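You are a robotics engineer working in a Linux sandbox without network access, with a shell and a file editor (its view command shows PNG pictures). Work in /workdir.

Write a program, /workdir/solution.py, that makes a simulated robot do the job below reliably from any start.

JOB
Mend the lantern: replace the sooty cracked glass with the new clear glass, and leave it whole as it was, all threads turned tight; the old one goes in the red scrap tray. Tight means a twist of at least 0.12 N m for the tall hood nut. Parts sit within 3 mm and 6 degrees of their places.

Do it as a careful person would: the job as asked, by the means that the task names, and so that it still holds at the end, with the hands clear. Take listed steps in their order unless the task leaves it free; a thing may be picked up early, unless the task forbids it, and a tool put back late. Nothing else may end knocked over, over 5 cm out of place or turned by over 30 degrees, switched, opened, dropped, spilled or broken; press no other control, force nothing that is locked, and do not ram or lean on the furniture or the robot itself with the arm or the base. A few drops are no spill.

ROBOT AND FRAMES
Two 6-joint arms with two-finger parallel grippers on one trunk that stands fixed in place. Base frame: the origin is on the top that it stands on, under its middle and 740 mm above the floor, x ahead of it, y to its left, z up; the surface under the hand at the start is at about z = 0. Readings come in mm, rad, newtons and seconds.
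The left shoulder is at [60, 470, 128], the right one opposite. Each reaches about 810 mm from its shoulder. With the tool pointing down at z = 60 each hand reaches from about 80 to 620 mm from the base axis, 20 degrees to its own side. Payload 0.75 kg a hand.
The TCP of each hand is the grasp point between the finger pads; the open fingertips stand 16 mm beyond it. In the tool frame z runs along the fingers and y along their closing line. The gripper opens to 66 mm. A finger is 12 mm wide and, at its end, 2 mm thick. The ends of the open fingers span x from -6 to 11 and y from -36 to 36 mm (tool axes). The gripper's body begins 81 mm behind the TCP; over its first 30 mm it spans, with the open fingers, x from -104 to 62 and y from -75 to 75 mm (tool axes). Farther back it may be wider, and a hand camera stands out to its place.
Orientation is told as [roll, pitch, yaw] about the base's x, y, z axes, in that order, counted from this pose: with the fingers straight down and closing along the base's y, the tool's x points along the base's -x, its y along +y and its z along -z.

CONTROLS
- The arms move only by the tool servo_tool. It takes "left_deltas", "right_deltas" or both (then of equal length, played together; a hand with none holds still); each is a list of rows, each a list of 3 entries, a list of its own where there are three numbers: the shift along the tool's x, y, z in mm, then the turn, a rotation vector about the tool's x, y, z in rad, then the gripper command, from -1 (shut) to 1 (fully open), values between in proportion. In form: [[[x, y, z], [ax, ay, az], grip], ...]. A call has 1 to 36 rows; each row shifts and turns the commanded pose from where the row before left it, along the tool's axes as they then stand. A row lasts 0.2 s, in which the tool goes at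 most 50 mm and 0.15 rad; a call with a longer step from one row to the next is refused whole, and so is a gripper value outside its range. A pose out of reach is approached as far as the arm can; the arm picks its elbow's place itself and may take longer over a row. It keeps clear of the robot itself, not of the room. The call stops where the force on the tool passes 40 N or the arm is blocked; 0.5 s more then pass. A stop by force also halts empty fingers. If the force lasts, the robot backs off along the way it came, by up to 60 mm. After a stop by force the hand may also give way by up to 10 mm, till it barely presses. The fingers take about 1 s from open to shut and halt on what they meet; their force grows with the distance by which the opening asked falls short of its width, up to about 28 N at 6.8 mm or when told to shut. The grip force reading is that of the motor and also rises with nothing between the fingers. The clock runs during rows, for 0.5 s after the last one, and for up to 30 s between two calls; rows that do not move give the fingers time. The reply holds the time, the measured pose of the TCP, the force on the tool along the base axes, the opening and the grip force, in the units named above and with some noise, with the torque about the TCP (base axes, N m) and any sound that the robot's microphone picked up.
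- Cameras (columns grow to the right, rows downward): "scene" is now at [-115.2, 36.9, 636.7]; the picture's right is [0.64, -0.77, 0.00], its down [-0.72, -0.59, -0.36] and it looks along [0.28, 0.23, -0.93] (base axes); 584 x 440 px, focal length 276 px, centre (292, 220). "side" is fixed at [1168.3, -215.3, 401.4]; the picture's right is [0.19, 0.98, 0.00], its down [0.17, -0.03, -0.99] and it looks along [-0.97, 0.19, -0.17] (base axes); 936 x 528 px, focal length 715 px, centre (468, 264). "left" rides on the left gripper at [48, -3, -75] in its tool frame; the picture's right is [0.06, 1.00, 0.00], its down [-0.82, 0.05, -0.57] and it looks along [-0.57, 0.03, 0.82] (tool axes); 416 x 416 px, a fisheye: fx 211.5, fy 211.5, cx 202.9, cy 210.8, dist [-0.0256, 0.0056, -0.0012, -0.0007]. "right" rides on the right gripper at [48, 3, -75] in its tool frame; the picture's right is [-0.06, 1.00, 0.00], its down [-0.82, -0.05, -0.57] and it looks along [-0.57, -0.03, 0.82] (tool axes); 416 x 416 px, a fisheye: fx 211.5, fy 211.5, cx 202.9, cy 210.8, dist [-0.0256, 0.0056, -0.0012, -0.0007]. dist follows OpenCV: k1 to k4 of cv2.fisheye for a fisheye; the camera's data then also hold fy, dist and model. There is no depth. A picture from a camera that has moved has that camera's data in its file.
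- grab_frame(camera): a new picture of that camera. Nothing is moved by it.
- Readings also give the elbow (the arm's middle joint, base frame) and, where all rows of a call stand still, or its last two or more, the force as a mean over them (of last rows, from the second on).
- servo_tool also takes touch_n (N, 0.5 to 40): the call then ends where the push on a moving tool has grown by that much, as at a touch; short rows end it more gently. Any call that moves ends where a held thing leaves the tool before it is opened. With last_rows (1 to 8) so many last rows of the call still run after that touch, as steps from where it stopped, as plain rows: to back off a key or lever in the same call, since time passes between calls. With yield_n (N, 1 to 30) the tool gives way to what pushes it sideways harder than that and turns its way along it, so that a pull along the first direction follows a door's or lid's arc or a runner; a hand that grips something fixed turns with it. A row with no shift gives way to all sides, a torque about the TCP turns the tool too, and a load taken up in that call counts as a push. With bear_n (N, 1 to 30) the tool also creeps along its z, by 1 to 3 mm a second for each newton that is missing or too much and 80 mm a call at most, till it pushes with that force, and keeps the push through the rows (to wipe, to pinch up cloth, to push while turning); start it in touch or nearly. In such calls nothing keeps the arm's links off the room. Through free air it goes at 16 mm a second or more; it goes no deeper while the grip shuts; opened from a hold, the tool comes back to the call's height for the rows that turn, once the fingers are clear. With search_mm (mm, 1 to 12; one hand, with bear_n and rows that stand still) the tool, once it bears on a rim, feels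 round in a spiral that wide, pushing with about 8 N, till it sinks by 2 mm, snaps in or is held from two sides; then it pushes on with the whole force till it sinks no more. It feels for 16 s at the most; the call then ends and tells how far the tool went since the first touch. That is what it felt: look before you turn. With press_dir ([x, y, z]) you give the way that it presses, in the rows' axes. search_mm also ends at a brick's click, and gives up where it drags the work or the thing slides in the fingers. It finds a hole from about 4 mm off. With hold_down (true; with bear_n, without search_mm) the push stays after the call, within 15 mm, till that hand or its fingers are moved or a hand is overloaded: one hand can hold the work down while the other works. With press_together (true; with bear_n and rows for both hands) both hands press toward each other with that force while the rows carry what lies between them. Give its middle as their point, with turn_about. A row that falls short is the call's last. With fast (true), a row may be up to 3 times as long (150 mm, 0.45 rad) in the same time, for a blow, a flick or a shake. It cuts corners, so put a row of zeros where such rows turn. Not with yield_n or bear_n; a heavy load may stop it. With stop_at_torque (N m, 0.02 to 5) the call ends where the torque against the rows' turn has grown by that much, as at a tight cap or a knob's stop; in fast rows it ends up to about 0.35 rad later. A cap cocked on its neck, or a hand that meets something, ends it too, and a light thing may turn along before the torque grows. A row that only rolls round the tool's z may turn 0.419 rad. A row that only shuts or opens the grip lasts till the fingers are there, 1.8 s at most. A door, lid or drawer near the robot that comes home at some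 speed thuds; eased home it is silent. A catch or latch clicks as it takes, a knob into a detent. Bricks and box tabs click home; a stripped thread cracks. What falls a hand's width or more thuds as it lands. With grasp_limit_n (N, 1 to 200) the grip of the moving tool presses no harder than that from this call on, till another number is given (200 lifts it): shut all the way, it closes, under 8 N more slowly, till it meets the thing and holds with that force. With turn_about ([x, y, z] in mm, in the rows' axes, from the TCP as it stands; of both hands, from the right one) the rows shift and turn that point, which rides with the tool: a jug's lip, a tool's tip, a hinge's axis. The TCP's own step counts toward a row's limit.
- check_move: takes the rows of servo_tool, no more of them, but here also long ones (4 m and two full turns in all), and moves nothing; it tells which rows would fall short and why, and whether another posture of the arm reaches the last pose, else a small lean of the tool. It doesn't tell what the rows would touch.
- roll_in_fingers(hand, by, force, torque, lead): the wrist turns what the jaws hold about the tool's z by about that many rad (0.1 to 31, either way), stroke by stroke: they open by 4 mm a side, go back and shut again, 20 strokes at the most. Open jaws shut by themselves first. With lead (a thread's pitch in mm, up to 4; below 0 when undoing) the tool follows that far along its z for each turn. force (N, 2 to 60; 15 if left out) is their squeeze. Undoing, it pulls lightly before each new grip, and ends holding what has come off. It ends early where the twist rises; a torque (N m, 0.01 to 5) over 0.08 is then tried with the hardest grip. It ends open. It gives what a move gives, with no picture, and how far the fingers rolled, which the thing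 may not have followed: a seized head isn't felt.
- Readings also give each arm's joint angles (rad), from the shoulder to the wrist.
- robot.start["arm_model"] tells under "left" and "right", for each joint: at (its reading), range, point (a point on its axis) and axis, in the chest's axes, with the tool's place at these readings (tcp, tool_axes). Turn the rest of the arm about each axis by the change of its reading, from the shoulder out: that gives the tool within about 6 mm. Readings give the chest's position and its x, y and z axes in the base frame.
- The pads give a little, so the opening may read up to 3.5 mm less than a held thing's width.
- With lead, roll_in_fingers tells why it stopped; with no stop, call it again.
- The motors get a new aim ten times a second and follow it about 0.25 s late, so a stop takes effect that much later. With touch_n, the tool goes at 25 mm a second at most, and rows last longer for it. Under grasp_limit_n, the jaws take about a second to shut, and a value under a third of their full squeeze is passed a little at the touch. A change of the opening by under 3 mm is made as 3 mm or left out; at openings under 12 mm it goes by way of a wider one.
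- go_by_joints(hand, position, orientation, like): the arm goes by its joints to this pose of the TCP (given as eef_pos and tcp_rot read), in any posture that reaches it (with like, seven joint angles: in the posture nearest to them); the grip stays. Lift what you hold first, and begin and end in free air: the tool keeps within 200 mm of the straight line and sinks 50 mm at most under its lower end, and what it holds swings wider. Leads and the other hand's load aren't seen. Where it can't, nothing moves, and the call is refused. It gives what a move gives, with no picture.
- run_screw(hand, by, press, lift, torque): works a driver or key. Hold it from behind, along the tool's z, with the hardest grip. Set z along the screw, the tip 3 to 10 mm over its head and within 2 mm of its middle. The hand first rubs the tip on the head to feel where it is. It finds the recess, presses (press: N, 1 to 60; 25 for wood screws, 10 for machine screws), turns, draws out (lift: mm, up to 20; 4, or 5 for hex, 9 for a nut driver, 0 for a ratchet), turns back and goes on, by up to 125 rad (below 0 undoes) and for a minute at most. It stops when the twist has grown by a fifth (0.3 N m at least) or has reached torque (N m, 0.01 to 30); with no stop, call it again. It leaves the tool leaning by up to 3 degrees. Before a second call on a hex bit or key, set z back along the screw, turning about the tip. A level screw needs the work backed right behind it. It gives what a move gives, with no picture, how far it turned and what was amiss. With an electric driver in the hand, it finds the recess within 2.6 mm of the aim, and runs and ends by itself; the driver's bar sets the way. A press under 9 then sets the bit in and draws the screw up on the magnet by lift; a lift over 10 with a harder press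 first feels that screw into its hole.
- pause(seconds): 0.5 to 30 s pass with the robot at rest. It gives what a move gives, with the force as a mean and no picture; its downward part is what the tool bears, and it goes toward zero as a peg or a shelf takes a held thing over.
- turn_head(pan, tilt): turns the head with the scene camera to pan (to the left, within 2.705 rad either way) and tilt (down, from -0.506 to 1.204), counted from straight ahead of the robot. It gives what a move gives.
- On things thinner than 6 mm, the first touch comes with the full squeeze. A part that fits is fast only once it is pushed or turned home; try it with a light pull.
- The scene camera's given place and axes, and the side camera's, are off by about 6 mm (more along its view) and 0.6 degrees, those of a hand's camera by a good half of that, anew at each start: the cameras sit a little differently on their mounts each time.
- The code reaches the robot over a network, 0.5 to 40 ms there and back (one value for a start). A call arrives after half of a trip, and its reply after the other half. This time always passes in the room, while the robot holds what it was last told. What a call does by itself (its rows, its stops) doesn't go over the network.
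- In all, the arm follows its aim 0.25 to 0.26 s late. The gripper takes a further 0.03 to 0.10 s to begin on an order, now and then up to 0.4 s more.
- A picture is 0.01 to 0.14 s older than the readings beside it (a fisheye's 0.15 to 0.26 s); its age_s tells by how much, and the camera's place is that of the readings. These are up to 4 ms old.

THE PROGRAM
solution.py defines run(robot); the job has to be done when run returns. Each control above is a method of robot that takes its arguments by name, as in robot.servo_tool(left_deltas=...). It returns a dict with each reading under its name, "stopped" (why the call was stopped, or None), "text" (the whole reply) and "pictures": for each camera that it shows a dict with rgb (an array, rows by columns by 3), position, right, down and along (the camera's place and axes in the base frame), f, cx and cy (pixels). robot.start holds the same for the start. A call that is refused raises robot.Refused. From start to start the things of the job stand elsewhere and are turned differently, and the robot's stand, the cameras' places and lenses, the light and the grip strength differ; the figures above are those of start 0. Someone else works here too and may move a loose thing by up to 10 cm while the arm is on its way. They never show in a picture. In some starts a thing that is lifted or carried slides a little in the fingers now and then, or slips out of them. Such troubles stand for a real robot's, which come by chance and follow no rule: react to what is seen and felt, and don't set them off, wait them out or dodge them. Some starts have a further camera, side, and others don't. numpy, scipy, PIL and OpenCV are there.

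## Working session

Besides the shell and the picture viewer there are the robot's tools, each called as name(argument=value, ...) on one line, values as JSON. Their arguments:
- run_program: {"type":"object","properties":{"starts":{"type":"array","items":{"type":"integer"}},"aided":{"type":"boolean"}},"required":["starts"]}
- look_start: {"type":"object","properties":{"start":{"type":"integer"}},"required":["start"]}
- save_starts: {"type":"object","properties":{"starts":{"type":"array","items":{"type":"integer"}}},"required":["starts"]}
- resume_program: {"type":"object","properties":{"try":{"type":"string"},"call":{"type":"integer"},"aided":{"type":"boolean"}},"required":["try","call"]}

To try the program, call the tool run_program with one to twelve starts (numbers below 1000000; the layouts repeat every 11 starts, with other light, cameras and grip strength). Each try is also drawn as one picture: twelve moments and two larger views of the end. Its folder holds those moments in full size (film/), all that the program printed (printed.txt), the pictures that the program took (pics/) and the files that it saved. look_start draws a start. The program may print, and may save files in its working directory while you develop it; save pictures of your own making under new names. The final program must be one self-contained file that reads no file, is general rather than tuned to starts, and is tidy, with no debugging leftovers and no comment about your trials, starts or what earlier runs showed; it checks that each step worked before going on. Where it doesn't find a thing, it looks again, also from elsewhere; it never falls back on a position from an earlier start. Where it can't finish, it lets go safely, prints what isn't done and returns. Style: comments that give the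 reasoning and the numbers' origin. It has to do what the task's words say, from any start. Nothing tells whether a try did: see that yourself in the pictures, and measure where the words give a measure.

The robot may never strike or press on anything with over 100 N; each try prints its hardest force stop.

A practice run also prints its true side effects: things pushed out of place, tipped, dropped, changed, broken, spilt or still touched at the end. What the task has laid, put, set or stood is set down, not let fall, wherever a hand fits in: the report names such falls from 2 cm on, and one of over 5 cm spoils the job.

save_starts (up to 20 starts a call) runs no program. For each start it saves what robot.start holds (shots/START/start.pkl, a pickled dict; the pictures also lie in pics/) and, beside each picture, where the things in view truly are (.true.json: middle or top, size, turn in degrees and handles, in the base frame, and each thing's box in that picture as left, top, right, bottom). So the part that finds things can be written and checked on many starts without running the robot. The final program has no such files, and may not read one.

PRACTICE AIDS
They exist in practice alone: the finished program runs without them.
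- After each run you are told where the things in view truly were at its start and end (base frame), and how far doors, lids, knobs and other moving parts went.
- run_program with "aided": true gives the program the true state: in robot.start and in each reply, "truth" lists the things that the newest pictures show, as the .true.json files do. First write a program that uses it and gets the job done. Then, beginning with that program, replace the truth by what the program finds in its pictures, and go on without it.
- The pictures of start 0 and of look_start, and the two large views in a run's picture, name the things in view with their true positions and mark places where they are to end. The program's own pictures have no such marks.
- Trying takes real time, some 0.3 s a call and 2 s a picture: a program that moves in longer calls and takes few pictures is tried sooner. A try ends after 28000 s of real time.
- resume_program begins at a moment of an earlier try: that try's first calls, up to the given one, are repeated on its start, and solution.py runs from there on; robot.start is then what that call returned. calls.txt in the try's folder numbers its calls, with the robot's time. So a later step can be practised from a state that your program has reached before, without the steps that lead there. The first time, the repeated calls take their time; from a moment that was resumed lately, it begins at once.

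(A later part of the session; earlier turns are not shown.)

View /workdir/dev/m.png

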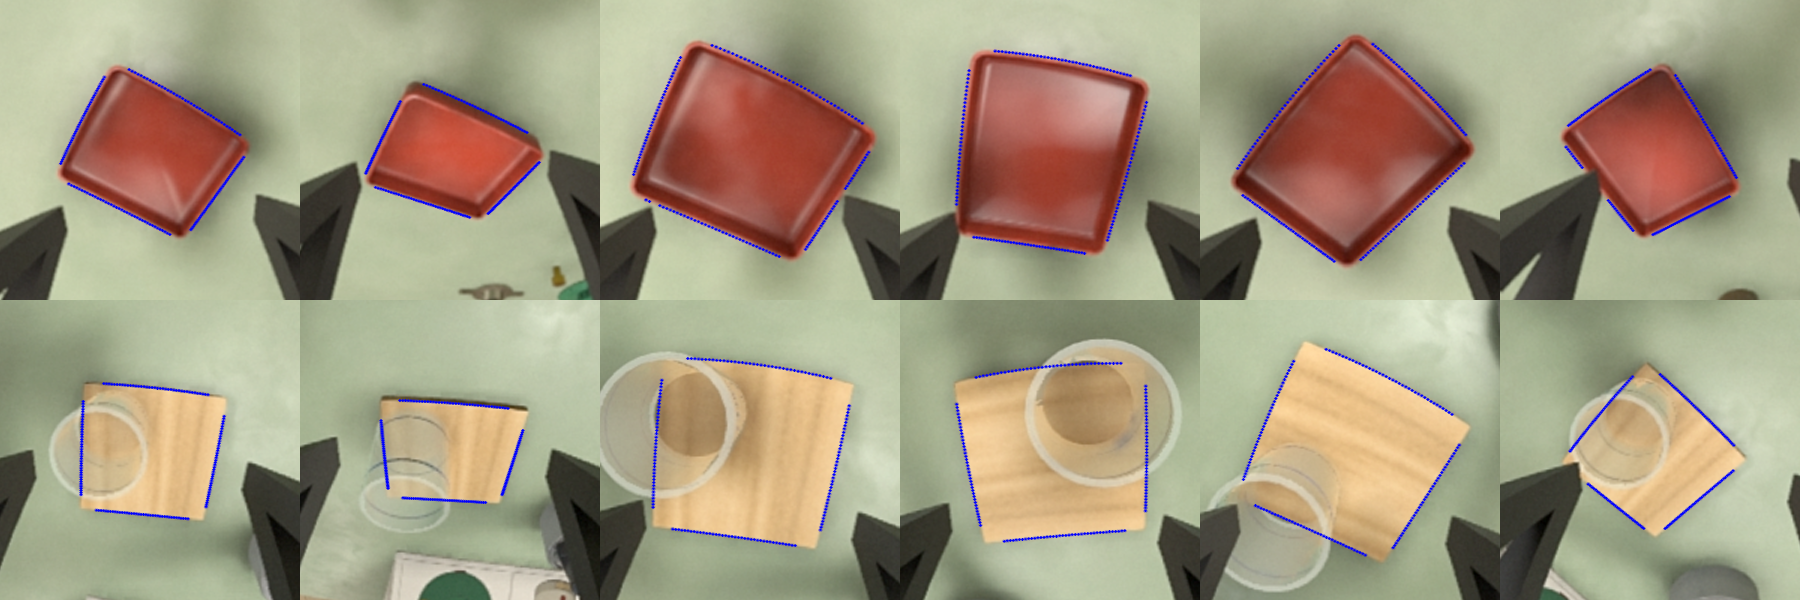

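```bash
cd /workdir; ls src dev; wc -l src/*; cat src/10_geometry.py src/20_vision.py
```

```text
dev:
all.py
base0.py
base1.py
build.sh
cal1.pkl
cal1.py
cal2.pkl
cal2.py
cal3.pkl
cal3.py
cal4.pkl
cal4.py
e1.py
e2.py
e3.py
e4.py
e5.py
e6.py
e7.py
ed1.py
ed2.py
ed3.py
elib.py
geo.py
geom0.py
harness.py
lag.py
lib.py
m.png
m1.png
mont.py
ov.py
ov0.png
ov1.png
ov2.py
ovs.png
show.py
sub.py
t1.py
t10.py
t11.py
t12.py
t13.py
t14.py
t15.py
t16.py
t17.py
t18.py
t2.py
t3.py
t4.py
t5.py
t6.py
t7.py
t8.py
t9.py
vis0.py
x1.py
x2.py
z.png

src:
10_geometry.py
20_vision.py
30_parts.py
35_fingers.py
40_arm.py
50_room.py
60_job.py
  165 src/10_geometry.py
  296 src/20_vision.py
  110 src/30_parts.py
   12 src/35_fingers.py
  306 src/40_arm.py
  182 src/50_room.py
  701 src/60_job.py
 1772 total
import contextlib
import copy
import functools
import itertools

import cv2
import numpy as np
from scipy.ndimage import gaussian_filter1d
from scipy.optimize import least_squares
from scipy.spatial.transform import Rotation

# ----------------------------------------------------------------------------------------------
# Geometry.  Lengths are in mm, angles in rad; a pose is a 4 x 4 matrix.
# ----------------------------------------------------------------------------------------------

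UP = np.array([0.0, 0.0, 1.0])
FINGERS_DOWN = np.diag([-1.0, 1.0, -1.0])       # the tool's axes at roll = pitch = yaw = 0


class Trouble(Exception):
    """A step that could not be done; the text says which."""


class Slip(Exception):
    """What the hand held has left its fingers."""


def rot_x(a):
    c, s = np.cos(a), np.sin(a)
    return np.array([[1.0, 0, 0], [0, c, -s], [0, s, c]])


def rot_y(a):
    c, s = np.cos(a), np.sin(a)
    return np.array([[c, 0, s], [0, 1.0, 0], [-s, 0, c]])


def rot_z(a):
    c, s = np.cos(a), np.sin(a)
    return np.array([[c, -s, 0], [s, c, 0], [0, 0, 1.0]])


def rot_exp(vector):
    return cv2.Rodrigues(np.array(vector, float))[0]


def rot_log(R):
    return Rotation.from_matrix(R).as_rotvec()


def pose(p=(0, 0, 0), R=np.eye(3)):
    T = np.eye(4)
    T[:3, :3], T[:3, 3] = R, p
    return T


def inv(T):
    return pose(-T[:3, :3].T @ T[:3, 3], T[:3, :3].T)


def apply(T, points):
    return np.asarray(points, float) @ T[:3, :3].T + T[:3, 3]


def nudge(v):
    """The pose made of a shift v[:3] and a rotation vector v[3:]."""
    return pose(v[:3], rot_exp(v[3:6]))


def twist(T):
    """The inverse of nudge."""
    return np.r_[T[:3, 3], rot_log(T[:3, :3])]


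def moved(T, shift):
    """T shifted along the base axes."""
    return pose(T[:3, 3] + shift, T[:3, :3])


def upright(xy, z=0.0, yaw=0.0):
    return pose([xy[0], xy[1], z], rot_z(yaw))


def pointing_down(p, yaw, lean=0.0):
    """A tool pose; lean swings the fingertips forward, the way that the hand camera looks."""
    return pose(p, rot_z(yaw) @ rot_y(-lean) @ FINGERS_DOWN)


def yaw_of(T):
    return np.arctan2(T[1, 0], T[0, 0])


def tilt_of(T):
    return np.arccos(min(abs(T[2, 2]), 1.0))


def bearing(v):
    return np.arctan2(v[1], v[0])


def heading(a):
    return np.array([np.cos(a), np.sin(a)])


def wrap(a, period=2 * np.pi):
    return (a + period / 2) % period - period / 2


def norm(v):
    return np.linalg.norm(v, axis=-1)


def ramp(x, none, full):
    """0 at none, 1 at full."""
    return np.clip((x - none) / (full - none), 0, 1)


def straight(A, B, step=25.0, turn=0.1):
    """Poses from A (left out) to B on a straight line."""
    shift, spin = B[:3, 3] - A[:3, 3], rot_log(A[:3, :3].T @ B[:3, :3])
    n = int(max(1, np.ceil(norm(shift) / step), np.ceil(norm(spin) / turn)))
    return [pose(A[:3, 3] + shift * i / n, A[:3, :3] @ rot_exp(spin * i / n)) for i in range(1, n + 1)]


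class Linkage:
    """One arm's six joints.  The lengths are those between the points of robot.start["arm_model"]."""
    UPPER = np.array([60.0, 0.0, 300.0])
    FOREARM, HAND = 300.0, 199.8
    # The joints' ranges less room for their reading errors; the elbow also stays bent a little,
    # since a stretched arm cannot correct its reach.
    LOW = np.array([-2.9, -1.7, 0.42, -1.2, 0.35, -2.92])
    HIGH = np.array([2.9, 1.17, 2.9, 1.2, 2.15, 2.92])

    def __init__(self, side):
        self.sign = 1 if side == "right" else -1        # the left arm counts its rolls the other way
        self.shoulder = np.array([60.0, -470.0 * self.sign, 128.0])

    def chain(self, q):
        """Elbow, wrist and tool pose at the joint angles q."""
        s = self.sign
        upper = rot_z(s * q[0]) @ rot_y(q[1])
        fore = upper @ rot_y(q[2])
        tool = fore @ rot_z(s * q[3]) @ rot_y(q[4]) @ rot_z(s * q[5])
        elbow = self.shoulder + upper @ self.UPPER
        wrist = elbow + fore[:, 2] * self.FOREARM
        return elbow, wrist, pose(wrist + tool[:, 2] * self.HAND, tool)

    def forward(self, q):
        return self.chain(q)[2]

    def inverse(self, T):
        """The joint angles with the elbow up; beyond its reach the arm is stretched toward T."""
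        w = T[:3, 3] - self.HAND * T[:3, 2] - self.shoulder
        a, b, crank = norm(self.UPPER), self.FOREARM, np.arctan2(self.UPPER[0], self.UPPER[2])
        bend = np.arccos(np.clip((w @ w - a * a - b * b) / (2 * a * b), -1, 1))
        lift = np.arctan2(norm(w[:2]), w[2]) - np.arctan2(b * np.sin(bend), a + b * np.cos(bend))
        M = (rot_z(bearing(w)) @ rot_y(lift + bend)).T @ T[:3, :3]
        s = self.sign
        return np.array([s * bearing(w), lift - crank, bend + crank, s * np.arctan2(M[1, 2], M[0, 2]),
                         np.arccos(np.clip(M[2, 2], -1, 1)), s * np.arctan2(M[2, 1], -M[2, 0])])

    def allows(self, q):
        return bool(np.all(q > self.LOW) and np.all(q < self.HIGH))


# ----------------------------------------------------------------------------------------------
# Pictures, and the fitting of known shapes to their edges.
# ----------------------------------------------------------------------------------------------

class Picture:
    """A camera's picture with its lens model; self.pose is the camera's pose in the base frame."""

    def __init__(self, data):
        self.rgb = np.asarray(data["rgb"], np.float32)
        u, _, v = np.linalg.svd(np.column_stack([data["right"], data["down"], data["along"]]))
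        self.pose = pose(data["position"], u @ v)
        self.f, self.dist = data["f"], data.get("dist")
        self.centre = np.array([data["cx"], data["cy"]]) - 0.5      # pixel middles at whole numbers
        rows, cols = self.rgb.shape[:2]
        self.clear = np.zeros((rows, cols), np.float32)             # 1 where the room is in view
        self.clear[3:-3, 3:-3] = 1
        if self.dist is not None:                                   # the fisheye's image circle
            self.clear[norm(np.dstack(np.meshgrid(np.arange(cols), np.arange(rows))) - self.centre) > 210] = 0

    def project(self, P):
        """Pixels of points given in the camera's frame."""
        if self.dist is None:
            return P[..., :2] / np.maximum(P[..., 2:], 1e-3) * self.f + self.centre
        r = np.maximum(norm(P[..., :2]), 1e-9)
        angle = np.arctan2(r, P[..., 2])
        a2, k = np.minimum(angle * angle, 1.7), self.dist
        angle = angle * (1 + a2 * (k[0] + a2 * (k[1] + a2 * (k[2] + a2 * k[3]))))
        return P[..., :2] * (self.f * angle / r)[..., None] + self.centre

    def pixels(self, P):
        """Pixels of points given in the base frame."""
        return self.project(apply(inv(self.pose), P))

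    def sample(self, uv, image=None, how=cv2.INTER_LINEAR):
        image = self.rgb if image is None else image
        flat = np.clip(uv, -50, 2000).astype(np.float32).reshape(-1, 2)
        spare = -len(flat) % 512                                    # remap wants a 2-D map of modest size
        grid = np.vstack([flat, np.zeros((spare, 2), np.float32)]).reshape(-1, 512, 2)
        out = cv2.remap(image, grid, None, how).reshape((-1,) + image.shape[2:])
        return out[:len(flat)].reshape(uv.shape[:-1] + image.shape[2:])

    def sees(self, uv):
        return self.sample(uv, self.clear) > 0.99

    def cover(self, P, margin=3):
        """Leave out the polygon P (camera frame) from all that is looked at."""
        outline = np.round(np.clip(self.project(P), -2000, 2000)).astype(np.int32)
        cv2.fillPoly(self.clear, [outline], 0)
        cv2.polylines(self.clear, [outline], True, 0, 2 * margin)

    def cover_shape(self, shape, T):
        """Leave out all that a shape hides when it is at T (camera frame)."""
        for x, r, low, high in shape.solids:
            rims = apply(T, [(*(r * heading(a) + [x, 0]), z) for z in (low, high) for a in np.arange(0, 6.28, 0.13)])
            self.cover(rims[cv2.convexHull(self.project(rims).astype(np.float32), returnPoints=False)[:, 0]], 2)

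    def tints(self):
        """Per pixel the logs of red over green, of blue over green, and of green, less the table's.

        The pale green table fills most of any view, so this takes out colour cast and exposure.
        """
        red, green, blue = np.log(cv2.GaussianBlur(self.rgb, (0, 0), 0.7) + 8).transpose(2, 0, 1)
        tints = np.dstack([red - green, blue - green, green])
        pale = (red < green - 0.02) & (red > green - 0.3) & (blue < green - 0.03) & (green > 4.2) & (self.clear > 0)
        return tints - np.median(tints[pale], axis=0) if pale.any() else tints

    def hues(self):
        """The same picture without its light and shade, which leaves just the edges between colours."""
        picture = copy.copy(self)
        picture.rgb = self.rgb - self.rgb[..., 1:2]
        return picture

    def share(self, colour, P):
        """How well points (base frame) match a colour, from 0 to 1, and whether they are in view."""
        uv = self.pixels(P)
        return colour(*np.moveaxis(self.sample(uv, self.tints), -1, 0)), self.sees(uv)

    def edges(self, P, tangent, reach):
        """Search across a curve (camera frame) for the nearest clear edge within reach pixels.

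        Gives the edge's pixels, the normals, and the step in colour per pixel (0 for none found).
        """
        uv = self.project(P)
        along = self.project(P + 0.1 * tangent) - uv
        along /= np.maximum(norm(along), 1e-9)[:, None]
        normal = along[:, ::-1] * [1, -1]
        s = np.arange(-reach - 3, reach + 3.01, 0.5)
        across = uv[:, None] + s[:, None] * normal[:, None]
        profile = sum(self.sample(across + k * along[:, None], how=cv2.INTER_CUBIC) for k in (-0.8, 0, 0.8)) / 3
        g = 2 * norm(gaussian_filter1d(profile, 1.2, axis=1, order=1))
        inner = g[:, 1:-1]
        peak = (inner >= g[:, :-2]) & (inner > g[:, 2:]) & (np.abs(s[1:-1]) <= reach)
        score = peak * np.sqrt(inner) * np.exp(-0.5 * (s[1:-1] / (0.7 * reach)) ** 2)
        i, row = score.argmax(1) + 1, np.arange(len(P))
        before, top, after = g[row, i - 1], g[row, i], g[row, i + 1]
        found = (score.max(1) > 0) & (top > 4)                      # the grain stays under 4 levels a pixel
        offset = found * (s[i] + 0.25 * (before - after) / np.minimum(before - 2 * top + after, -1e-6))
        return uv + offset[:, None] * normal, normal, found * top


class Shape:
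    """The edges of a thing in its own frame, and the upright cylinders that can hide them."""

    def __init__(self, *parts):
        self.curves = []            # each: points, tangents, and whether it is a ring round the axis
        self.walls, self.solids, self.boxes = [], [], []
        for part in parts:
            self.curves += part.curves
            self.walls += part.walls
            self.solids += part.solids

    def ring(self, r, z, x=0.0, arc=(0, 2 * np.pi)):
        n = int(np.clip(r * 3, 14, 150) * (arc[1] - arc[0]) / (2 * np.pi)) + 1
        a = arc[0] + (np.arange(n) + 0.5) * (arc[1] - arc[0]) / n
        P = np.column_stack([x + r * np.cos(a), r * np.sin(a), np.full(n, float(z))])
        self.curves.append((P, np.column_stack([-np.sin(a), np.cos(a), 0 * a]), x == 0))
        return self

    def edge(self, a, b, n):
        along = np.subtract(b, a) / norm(np.subtract(b, a))
        self.curves.append((np.linspace(a, b, n), np.tile(along, (n, 1)), False))
        return self

    def box(self, length, width, height, flare=0.0):
        """A plain box under the origin, narrower by flare at its foot.  Only its outline against the table counts."""
        self.boxes.append((np.array([length, width]) / 2, height, flare))
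        return self

    def solid(self, r, low, high, x=0.0):
        self.solids.append((x, r, low, high))
        return self

    def post(self, r, low, high, x=0.0):
        """A solid whose side shows an outline, which depends on where it is seen from."""
        self.walls.append((x, r, low, high))
        return self.solid(r, low, high, x)

    def at(self, x, z):
        """A copy that stands elsewhere in the plane y = 0."""
        other = Shape()
        other.curves = [(P + [x, 0, z], tangent, round_ and x == 0) for P, tangent, round_ in self.curves]
        other.walls, other.solids = ([(u + x, r, low + z, high + z) for u, r, low, high in cylinders]
                                     for cylinders in (self.walls, self.solids))
        return other

    def only(self, round_):
        """Just the rings round the axis, which look alike however it is turned, or just the rest."""
        part = Shape()
        part.curves, part.solids = [c for c in self.curves if c[2] == round_], self.solids if round_ else []
        return part

    def hides(self, P, eye):
        sight = eye - P
        rise = np.where(np.abs(sight[:, 2]) < 1e-9, 1e-9, sight[:, 2])
        hidden = np.zeros(len(P), bool)
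        for x, r, low, high in self.solids:                     # each taken 0.15 small, so as not to hide its own rim
            a, b = (low + 0.15 - P[:, 2]) / rise, (high - 0.15 - P[:, 2]) / rise
            first, last = np.maximum(np.minimum(a, b), 0), np.minimum(np.maximum(a, b), 1)
            off = P[:, :2] - [x, 0]
            t = np.clip(-(off * sight[:, :2]).sum(1) / np.maximum(norm(sight[:, :2]) ** 2, 1e-9), first, last)
            hidden |= (last > first) & (norm(off + t[:, None] * sight[:, :2]) < r - 0.15)
        return hidden

    def in_sight(self, T):
        """The edge points that a camera sees with the shape at T in its frame, and their tangents."""
        eye, outline = inv(T)[:3, 3], Shape(self)
        for x, r, low, high in self.walls:
            to_eye = eye[:2] - [x, 0]
            if norm(to_eye) > max(1.3 * r, 0.15 * abs(eye[2] - high)):      # seen end on, a side has no outline
                for side in (-1, 1):
                    px, py = [x, 0] + r * heading(bearing(to_eye) + side * np.arccos(r / norm(to_eye)))
                    outline.edge((px, py, low + 1), (px, py, high - 1), int((high - low) / 4) + 2)
        for (half, height, flare), axis, side in itertools.product(self.boxes, (0, 1), (-1, 1)):
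            foot = (side * eye[axis] - half[axis]) * height > flare * eye[2]        # that wall's outside is in view
            ends = np.full((2, 3), -height * foot)
            ends[:, axis], ends[:, 1 - axis] = side * (half[axis] - flare * foot), (half[1 - axis] - 14) * np.array([-1, 1])
            outline.edge(*ends, 40)
        P, tangent = (np.concatenate([curve[i] for curve in outline.curves]) for i in (0, 1))
        keep = ~self.hides(P, eye)
        return P[keep], tangent[keep]


def offsets(sideways=0.0, step=1.0, heights=(0.0,), turns=(0.0,)):
    """Rows of x, y, z and turn about z: a disc of shifts, at each of some heights and turns."""
    g = np.arange(-np.ceil(sideways / step), np.ceil(sideways / step) + 1) * step
    rows = np.stack(np.meshgrid(g, g, heights, turns), axis=-1).reshape(-1, 4)
    return rows[norm(rows[:, :2]) <= sideways + step / 2]


def search(picture, shape, guess, trials, count=3):
    """Of the poses guess + offset (camera frame), the few distinct ones whose outline meets most edges."""
    P, tangent = shape.in_sight(guess)
    if len(P) < 6:
        return [guess]
    thin = max(1, len(P) // 70)
    spin = np.exp(1j * trials[:, 3:])

    def pixels(points):
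        xy = (points[:, 0] + 1j * points[:, 1]) * spin
        placed = np.stack([xy.real, xy.imag, points[:, 2] + 0 * xy.real], axis=-1) + trials[:, None, :3]
        return picture.project(apply(guess, placed))

    uv = pixels(P[::thin])
    along = pixels(P[::thin] + 0.1 * tangent[::thin]) - uv
    along /= np.maximum(norm(along), 1e-9)[..., None]
    soft = cv2.GaussianBlur(picture.rgb, (0, 0), 0.9)
    du, dv = (picture.sample(uv, cv2.Sobel(soft, cv2.CV_32F, *d, scale=1 / 8)) for d in ((1, 0), (0, 1)))
    across = norm(du * along[..., 1:] - dv * along[..., :1]) - norm(du * along[..., :1] + dv * along[..., 1:])
    seen = picture.sees(uv)
    # Capped, so that a whole faint outline beats a few glaring edges.
    score = (seen * across / (np.abs(across) + 4)).sum(1) / np.maximum(seen.sum(1), 0.6 * uv.shape[1])
    best = []
    while len(best) < count and score.max() > -2:
        i = score.argmax()
        best.append(guess @ pose(trials[i, :3], rot_z(trials[i, 3])))
        score[norm(uv - uv[i]).mean(1) < 3] = -2
    return best


class Fit:
    """A shape's pose in the camera's frame, found by pulling its outline onto the picture's edges.

    spread tells how far the first guess may be off: shift along and turn about the shape's own axes.
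    Afterwards support is the share of the visible outline that lies on an edge, contrast the same with
    faint edges counting less, seen the number of points in the picture, shown their share of all that face
    the camera, and info the inverse covariance that the picture alone gives to the pose.
    """
    EDGE_NOISE = 0.25       # px, scatter of single edge points about a true outline

    def __init__(self, picture, shape, guess, spread, reaches=(5, 3, 2, 1.5)):
        self.pose, prior = guess, np.diag(1 / np.square(spread))
        self.info, self.support, self.contrast = np.zeros((6, 6)), 0.0, 0.0
        for reach in reaches:
            P, tangent = shape.in_sight(self.pose)
            keep = picture.sees(picture.project(apply(self.pose, P))) if len(P) else np.zeros(0, bool)
            P, tangent = P[keep], tangent[keep]
            self.seen, self.shown = len(P), len(P) / max(len(keep), 1)
            if self.seen < 6:
                self.support = self.contrast = 0.0
                return
            uv, normal, step = picture.edges(apply(self.pose, P), tangent @ self.pose[:3, :3].T, reach)

            def misses(T):
                return ((picture.project(apply(T, P)) - uv) * normal).sum(1)

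            noise = max(self.EDGE_NOISE, reach / 6)
            for scale in noise * np.array([4, 2, 1.4, 1, 1]):       # from lenient to strict with outliers
                miss = misses(self.pose)
                J = np.column_stack([(misses(self.pose @ nudge(d)) - miss) / 1e-4 for d in np.eye(6) * 1e-4])
                weight = np.minimum(step / 16, 1) ** 2 / (1 + (miss / scale) ** 2) / noise ** 2
                self.info = J.T @ (J * weight[:, None])
                pull = J.T @ (weight * miss) + prior @ twist(inv(guess) @ self.pose)
                self.pose = self.pose @ nudge(-np.linalg.solve(self.info + prior, pull))
            met = (step > 0) & (np.abs(misses(self.pose)) < 0.6)
            self.support, self.contrast = met.mean(), np.mean(met * np.minimum(step / 30, 1))


def locate(picture, shape, guess, spread, trials, reaches=(4, 2.5, 1.5)):
    """The best fit from several offsets to a guess (base frame); its place is its pose in the base frame."""
    picture = picture.hues if shape.boxes else picture
    starts = search(picture, shape, inv(picture.pose) @ guess, trials)
    fit = max((Fit(picture, shape, T, spread, reaches) for T in starts), key=lambda f: f.support * min(f.seen, 20))
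    fit.place = picture.pose @ fit.pose
    return fit


class Pattern:
    """Points of an upright thing that show a colour, and points round it that do not."""

    def __init__(self, colour, inside, outside):
        self.colour, self.points = colour, np.vstack([inside, outside])
        self.weights = np.r_[np.full(len(inside), 1 / len(inside)), np.full(len(outside), -1 / len(outside))]

    def find(self, pictures, middle, half, step, turns=(0.0,), heights=(0.0,), shun=()):
        """Its best place within half of middle (x, y, z) and away from the places to shun: score (to 1) and pose."""
        rim, n = int(norm(self.points[:, :2]).max() / step) + 2, 2 * int(half / step) + 1
        g = (np.arange(n + 2 * rim) - rim - n // 2) * step
        xy = np.dstack(np.meshgrid(middle[0] + g, middle[1] + g, indexing="ij"))
        places = xy[rim:-rim, rim:-rim]
        allowed = np.all([norm(places - p) > 20 for p in shun] + [norm(places - middle[:2]) <= half], axis=0)
        best = (-1.0, pose(middle))
        for z in middle[2] + np.array(heights):
            plans = {}
            for level in np.unique(self.points[:, 2]):
                views = [p.share(self.colour, np.dstack([xy, np.full(xy.shape[:2], z + level)])) for p in pictures]
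                plans[level] = sum(seen * (match - 0.5) for match, seen in views) / np.maximum(
                    sum(seen for _, seen in views), 1)
            for turn in turns:
                cells = np.round((self.points @ rot_z(turn).T)[:, :2] / step).astype(int) + rim
                score = allowed * sum(w * plans[level][i:i + n, j:j + n]
                                      for (i, j), level, w in zip(cells, self.points[:, 2], self.weights))
                if score.max() > best[0]:
                    best = score.max(), upright(places.reshape(-1, 2)[score.argmax()], z, turn)
        return best
```

```bash
cd /workdir; cat src/30_parts.py src/35_fingers.py
```

```text
# ----------------------------------------------------------------------------------------------
# The things of the job.  Each has its origin in the middle of its top.  The sizes were measured
# on pictures of the calibrated hand camera, the colours as Picture.tints gives them.
# ----------------------------------------------------------------------------------------------

def table_green(red, blue, light):
    return ramp(np.hypot(red, blue), 0.09, 0.05) * ramp(light, -1.0, -0.7)


def enamel_green(red, blue, light):
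    return ramp(red, -0.15, -0.35)


def brass_yellow(red, blue, light):
    return ramp(blue, -0.25, -0.45) * ramp(red, 0.05, 0.15) * ramp(red + blue, 0.15, 0.0)


def tray_red(red, blue, light):
    return ramp(red, 0.35, 0.5) * ramp(red + blue, 0.3, 0.5) * ramp(light, -1.4, -1.0)


def board_orange(red, blue, light):
    return ramp(red, 0.12, 0.2) * ramp(red, 0.6, 0.5) * ramp(blue, 0.03, -0.05) * ramp(light, -0.9, -0.6)


def paper_white(red, blue, light):
    return ramp(np.minimum(red, blue), 0.02, 0.06) * ramp(red, 0.3, 0.2) * ramp(light, -0.6, -0.3)


def circles(radii, z, n=24):
    return np.array([(*(r * heading(2 * np.pi * i / n)), z) for r in radii for i in range(n)])


def frames(length, width, insets, z):
    """Points along a rectangle's sides, at each inset from them."""
    return np.array([(*(np.array(p) * s * [length / 2 - d, width / 2 - d]), z) for d in insets for s in (-1, 1)
                     for t in np.linspace(-0.8, 0.8, 6) for p in ((t, 1), (1, t))])


class Kind:
    """What is known beforehand about one kind of thing."""

    def __init__(self, height, radius, shape=None, pattern=None, period=0.0, seat=None, grip=None):
        self.height, self.radius, self.shape, self.pattern = height, radius, shape, pattern
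        self.period = period        # the turn after which it looks the same; 0 for a round thing
        self.seat = seat            # the height of its top over the table when it is on the lantern
        if grip:
            # Its width between the pads, the opening to come down with, the TCP's height over its top, and
            # the squeeze in N.
            self.width, self.opening, self.grip_z, self.squeeze = grip


STUD_X, STUD_R, HOLE_R = 52.0, 2.9, 3.3


def tank_shape():
    """The deck, the mantle, and the two rods, each with a shoulder for the collar and a threaded stud above it."""
    shape = Shape().ring(58.0, -83.5).solid(58.0, -86.0, -83.5).solid(12.0, -83.5, -24.0)
    for x in (-STUD_X, STUD_X):
        shape.ring(5.8, -13.3, x).solid(5.8, -16.0, -13.3, x).ring(STUD_R, -0.8, x).post(STUD_R, -13.0, -0.8, x)
    return shape


def collar_shape():
    """A tube on a disc with two ears."""
    shape = Shape().ring(15.8, 0.0).ring(19.0, 0.0).solid(19.0, -16.0, 0.0).solid(37.0, -19.0, -16.0)
    for s in (-1, 1):
        shape.ring(37.0, -16.3, arc=s * np.pi / 2 + np.array([-1.28, 1.28])).ring(HOLE_R, -16.0, s * STUD_X)
        shape.edge((s * 61.0, -5.0, -16.3), (s * 61.0, 5.0, -16.3), 6)
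        for y in (-9.0, 9.0):
            shape.edge((s * 38.0, y, -16.3), (s * 57.0, y, -16.3), 12)
        for x in (38.0, 45.0, 52.0):
            shape.solid(9.0, -19.0, -16.0, s * x)
    return shape


def hood_shape():
    """A flat brim with two holes, and a dome."""
    shape = Shape().ring(64.0, -26.6).solid(64.0, -29.0, -26.6).solid(25.0, -26.6, -7.0).solid(16.0, -7.0, -2.0)
    return shape.ring(HOLE_R, -26.6, -STUD_X).ring(HOLE_R, -26.6, STUD_X)


def nut_shape():
    """A knurled head with a bore, on a thinner shank."""
    head = Shape().ring(11.0, 0.0).ring(2.7, 0.0).post(11.0, -12.0, 0.0).ring(11.0, -12.0)
    return head.post(6.5, -30.0, -12.0).ring(6.5, -30.0)


def leaflet_points(across, heights):
    """Points of the leaflet's sheet, which leans back by 31 degrees; across is a list of y."""
    return np.array([(0.6 * z, y, z) for z in heights for y in across])


TANK = Kind(149.0, 66.0, tank_shape(), period=np.pi)
GLASS = Kind(70.0, 29.0, Shape().ring(29.0, 0.0).ring(26.0, 0.0).solid(29.0, -70.0, 0.0), seat=136.0, grip=(58.0, 66.0, -8.0, 10))
COLLAR = Kind(19.0, 62.0, collar_shape(), period=np.pi, seat=155.0, grip=(37.6, 52.0, 2.5, 12))
HOOD = Kind(29.0, 64.0, hood_shape(), Pattern(enamel_green, circles((44, 52, 60), -26.6), circles((68, 75), -26.6)),
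            np.pi, seat=168.0, grip=(49.7, 66.0, -6.0, 15))
NUT = Kind(30.0, 11.0, nut_shape(), Pattern(brass_yellow, circles((5, 8.5), 0.0, 12), circles((18,), 0.0, 12)),
           seat=172.0, grip=(21.0, 32.0, 3.0, 10))
TRAY = Kind(25.0, 85.0, Shape().box(130.0, 110.0, 25.0, 6.0),
            Pattern(tray_red, frames(130, 110, (6, 16, 35), 0.0), frames(130, 110, (-8, -16), 0.0)), np.pi)
BOARD = Kind(8.0, 78.0, Shape().box(110.0, 110.0, 8.0),
             Pattern(board_orange, frames(110, 110, (4, 12, 30), 0.0), frames(110, 110, (-5, -12), 0.0)), np.pi / 2)
LEAFLET = Pattern(paper_white, leaflet_points(np.linspace(-200, 200, 9), (15, 75, 135, 195, 255)),
                  np.vstack([leaflet_points((-230, 230), (15, 75, 135, 195, 255)),
                             leaflet_points(np.linspace(-200, 200, 5), (-15, 290))]))


def finger_edges(width):
    shape = Shape()
    for s in (-1, 1):
        for a, b, n in FINGER_EDGES:
            shape.edge(*[(x, s * (y + width / 2), z) for x, y, z in (a, b)], n)
    return shape

FINGER_EDGES = (((6.32, 0.0, 15.46), (1.16, 0.0, 15.3), 6), ((8.99, 3.2, 12.34), (16.43, 19.63, -24.95), 24),
                ((-2.34, 0.24, 12.18), (-21.8, 5.69, -40.51), 30))
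FINGER_OUTLINE = np.array([(-1.2, 0, 15.4), (8.4, 0, 15.6), (8.4, 1.9, 15.4), (18, 23, -33), (22, 60, -33), (22, 110, -70),
                           (-20, 60, -75), (-26, 4, -75), (-26, 6.8, -52)])
```

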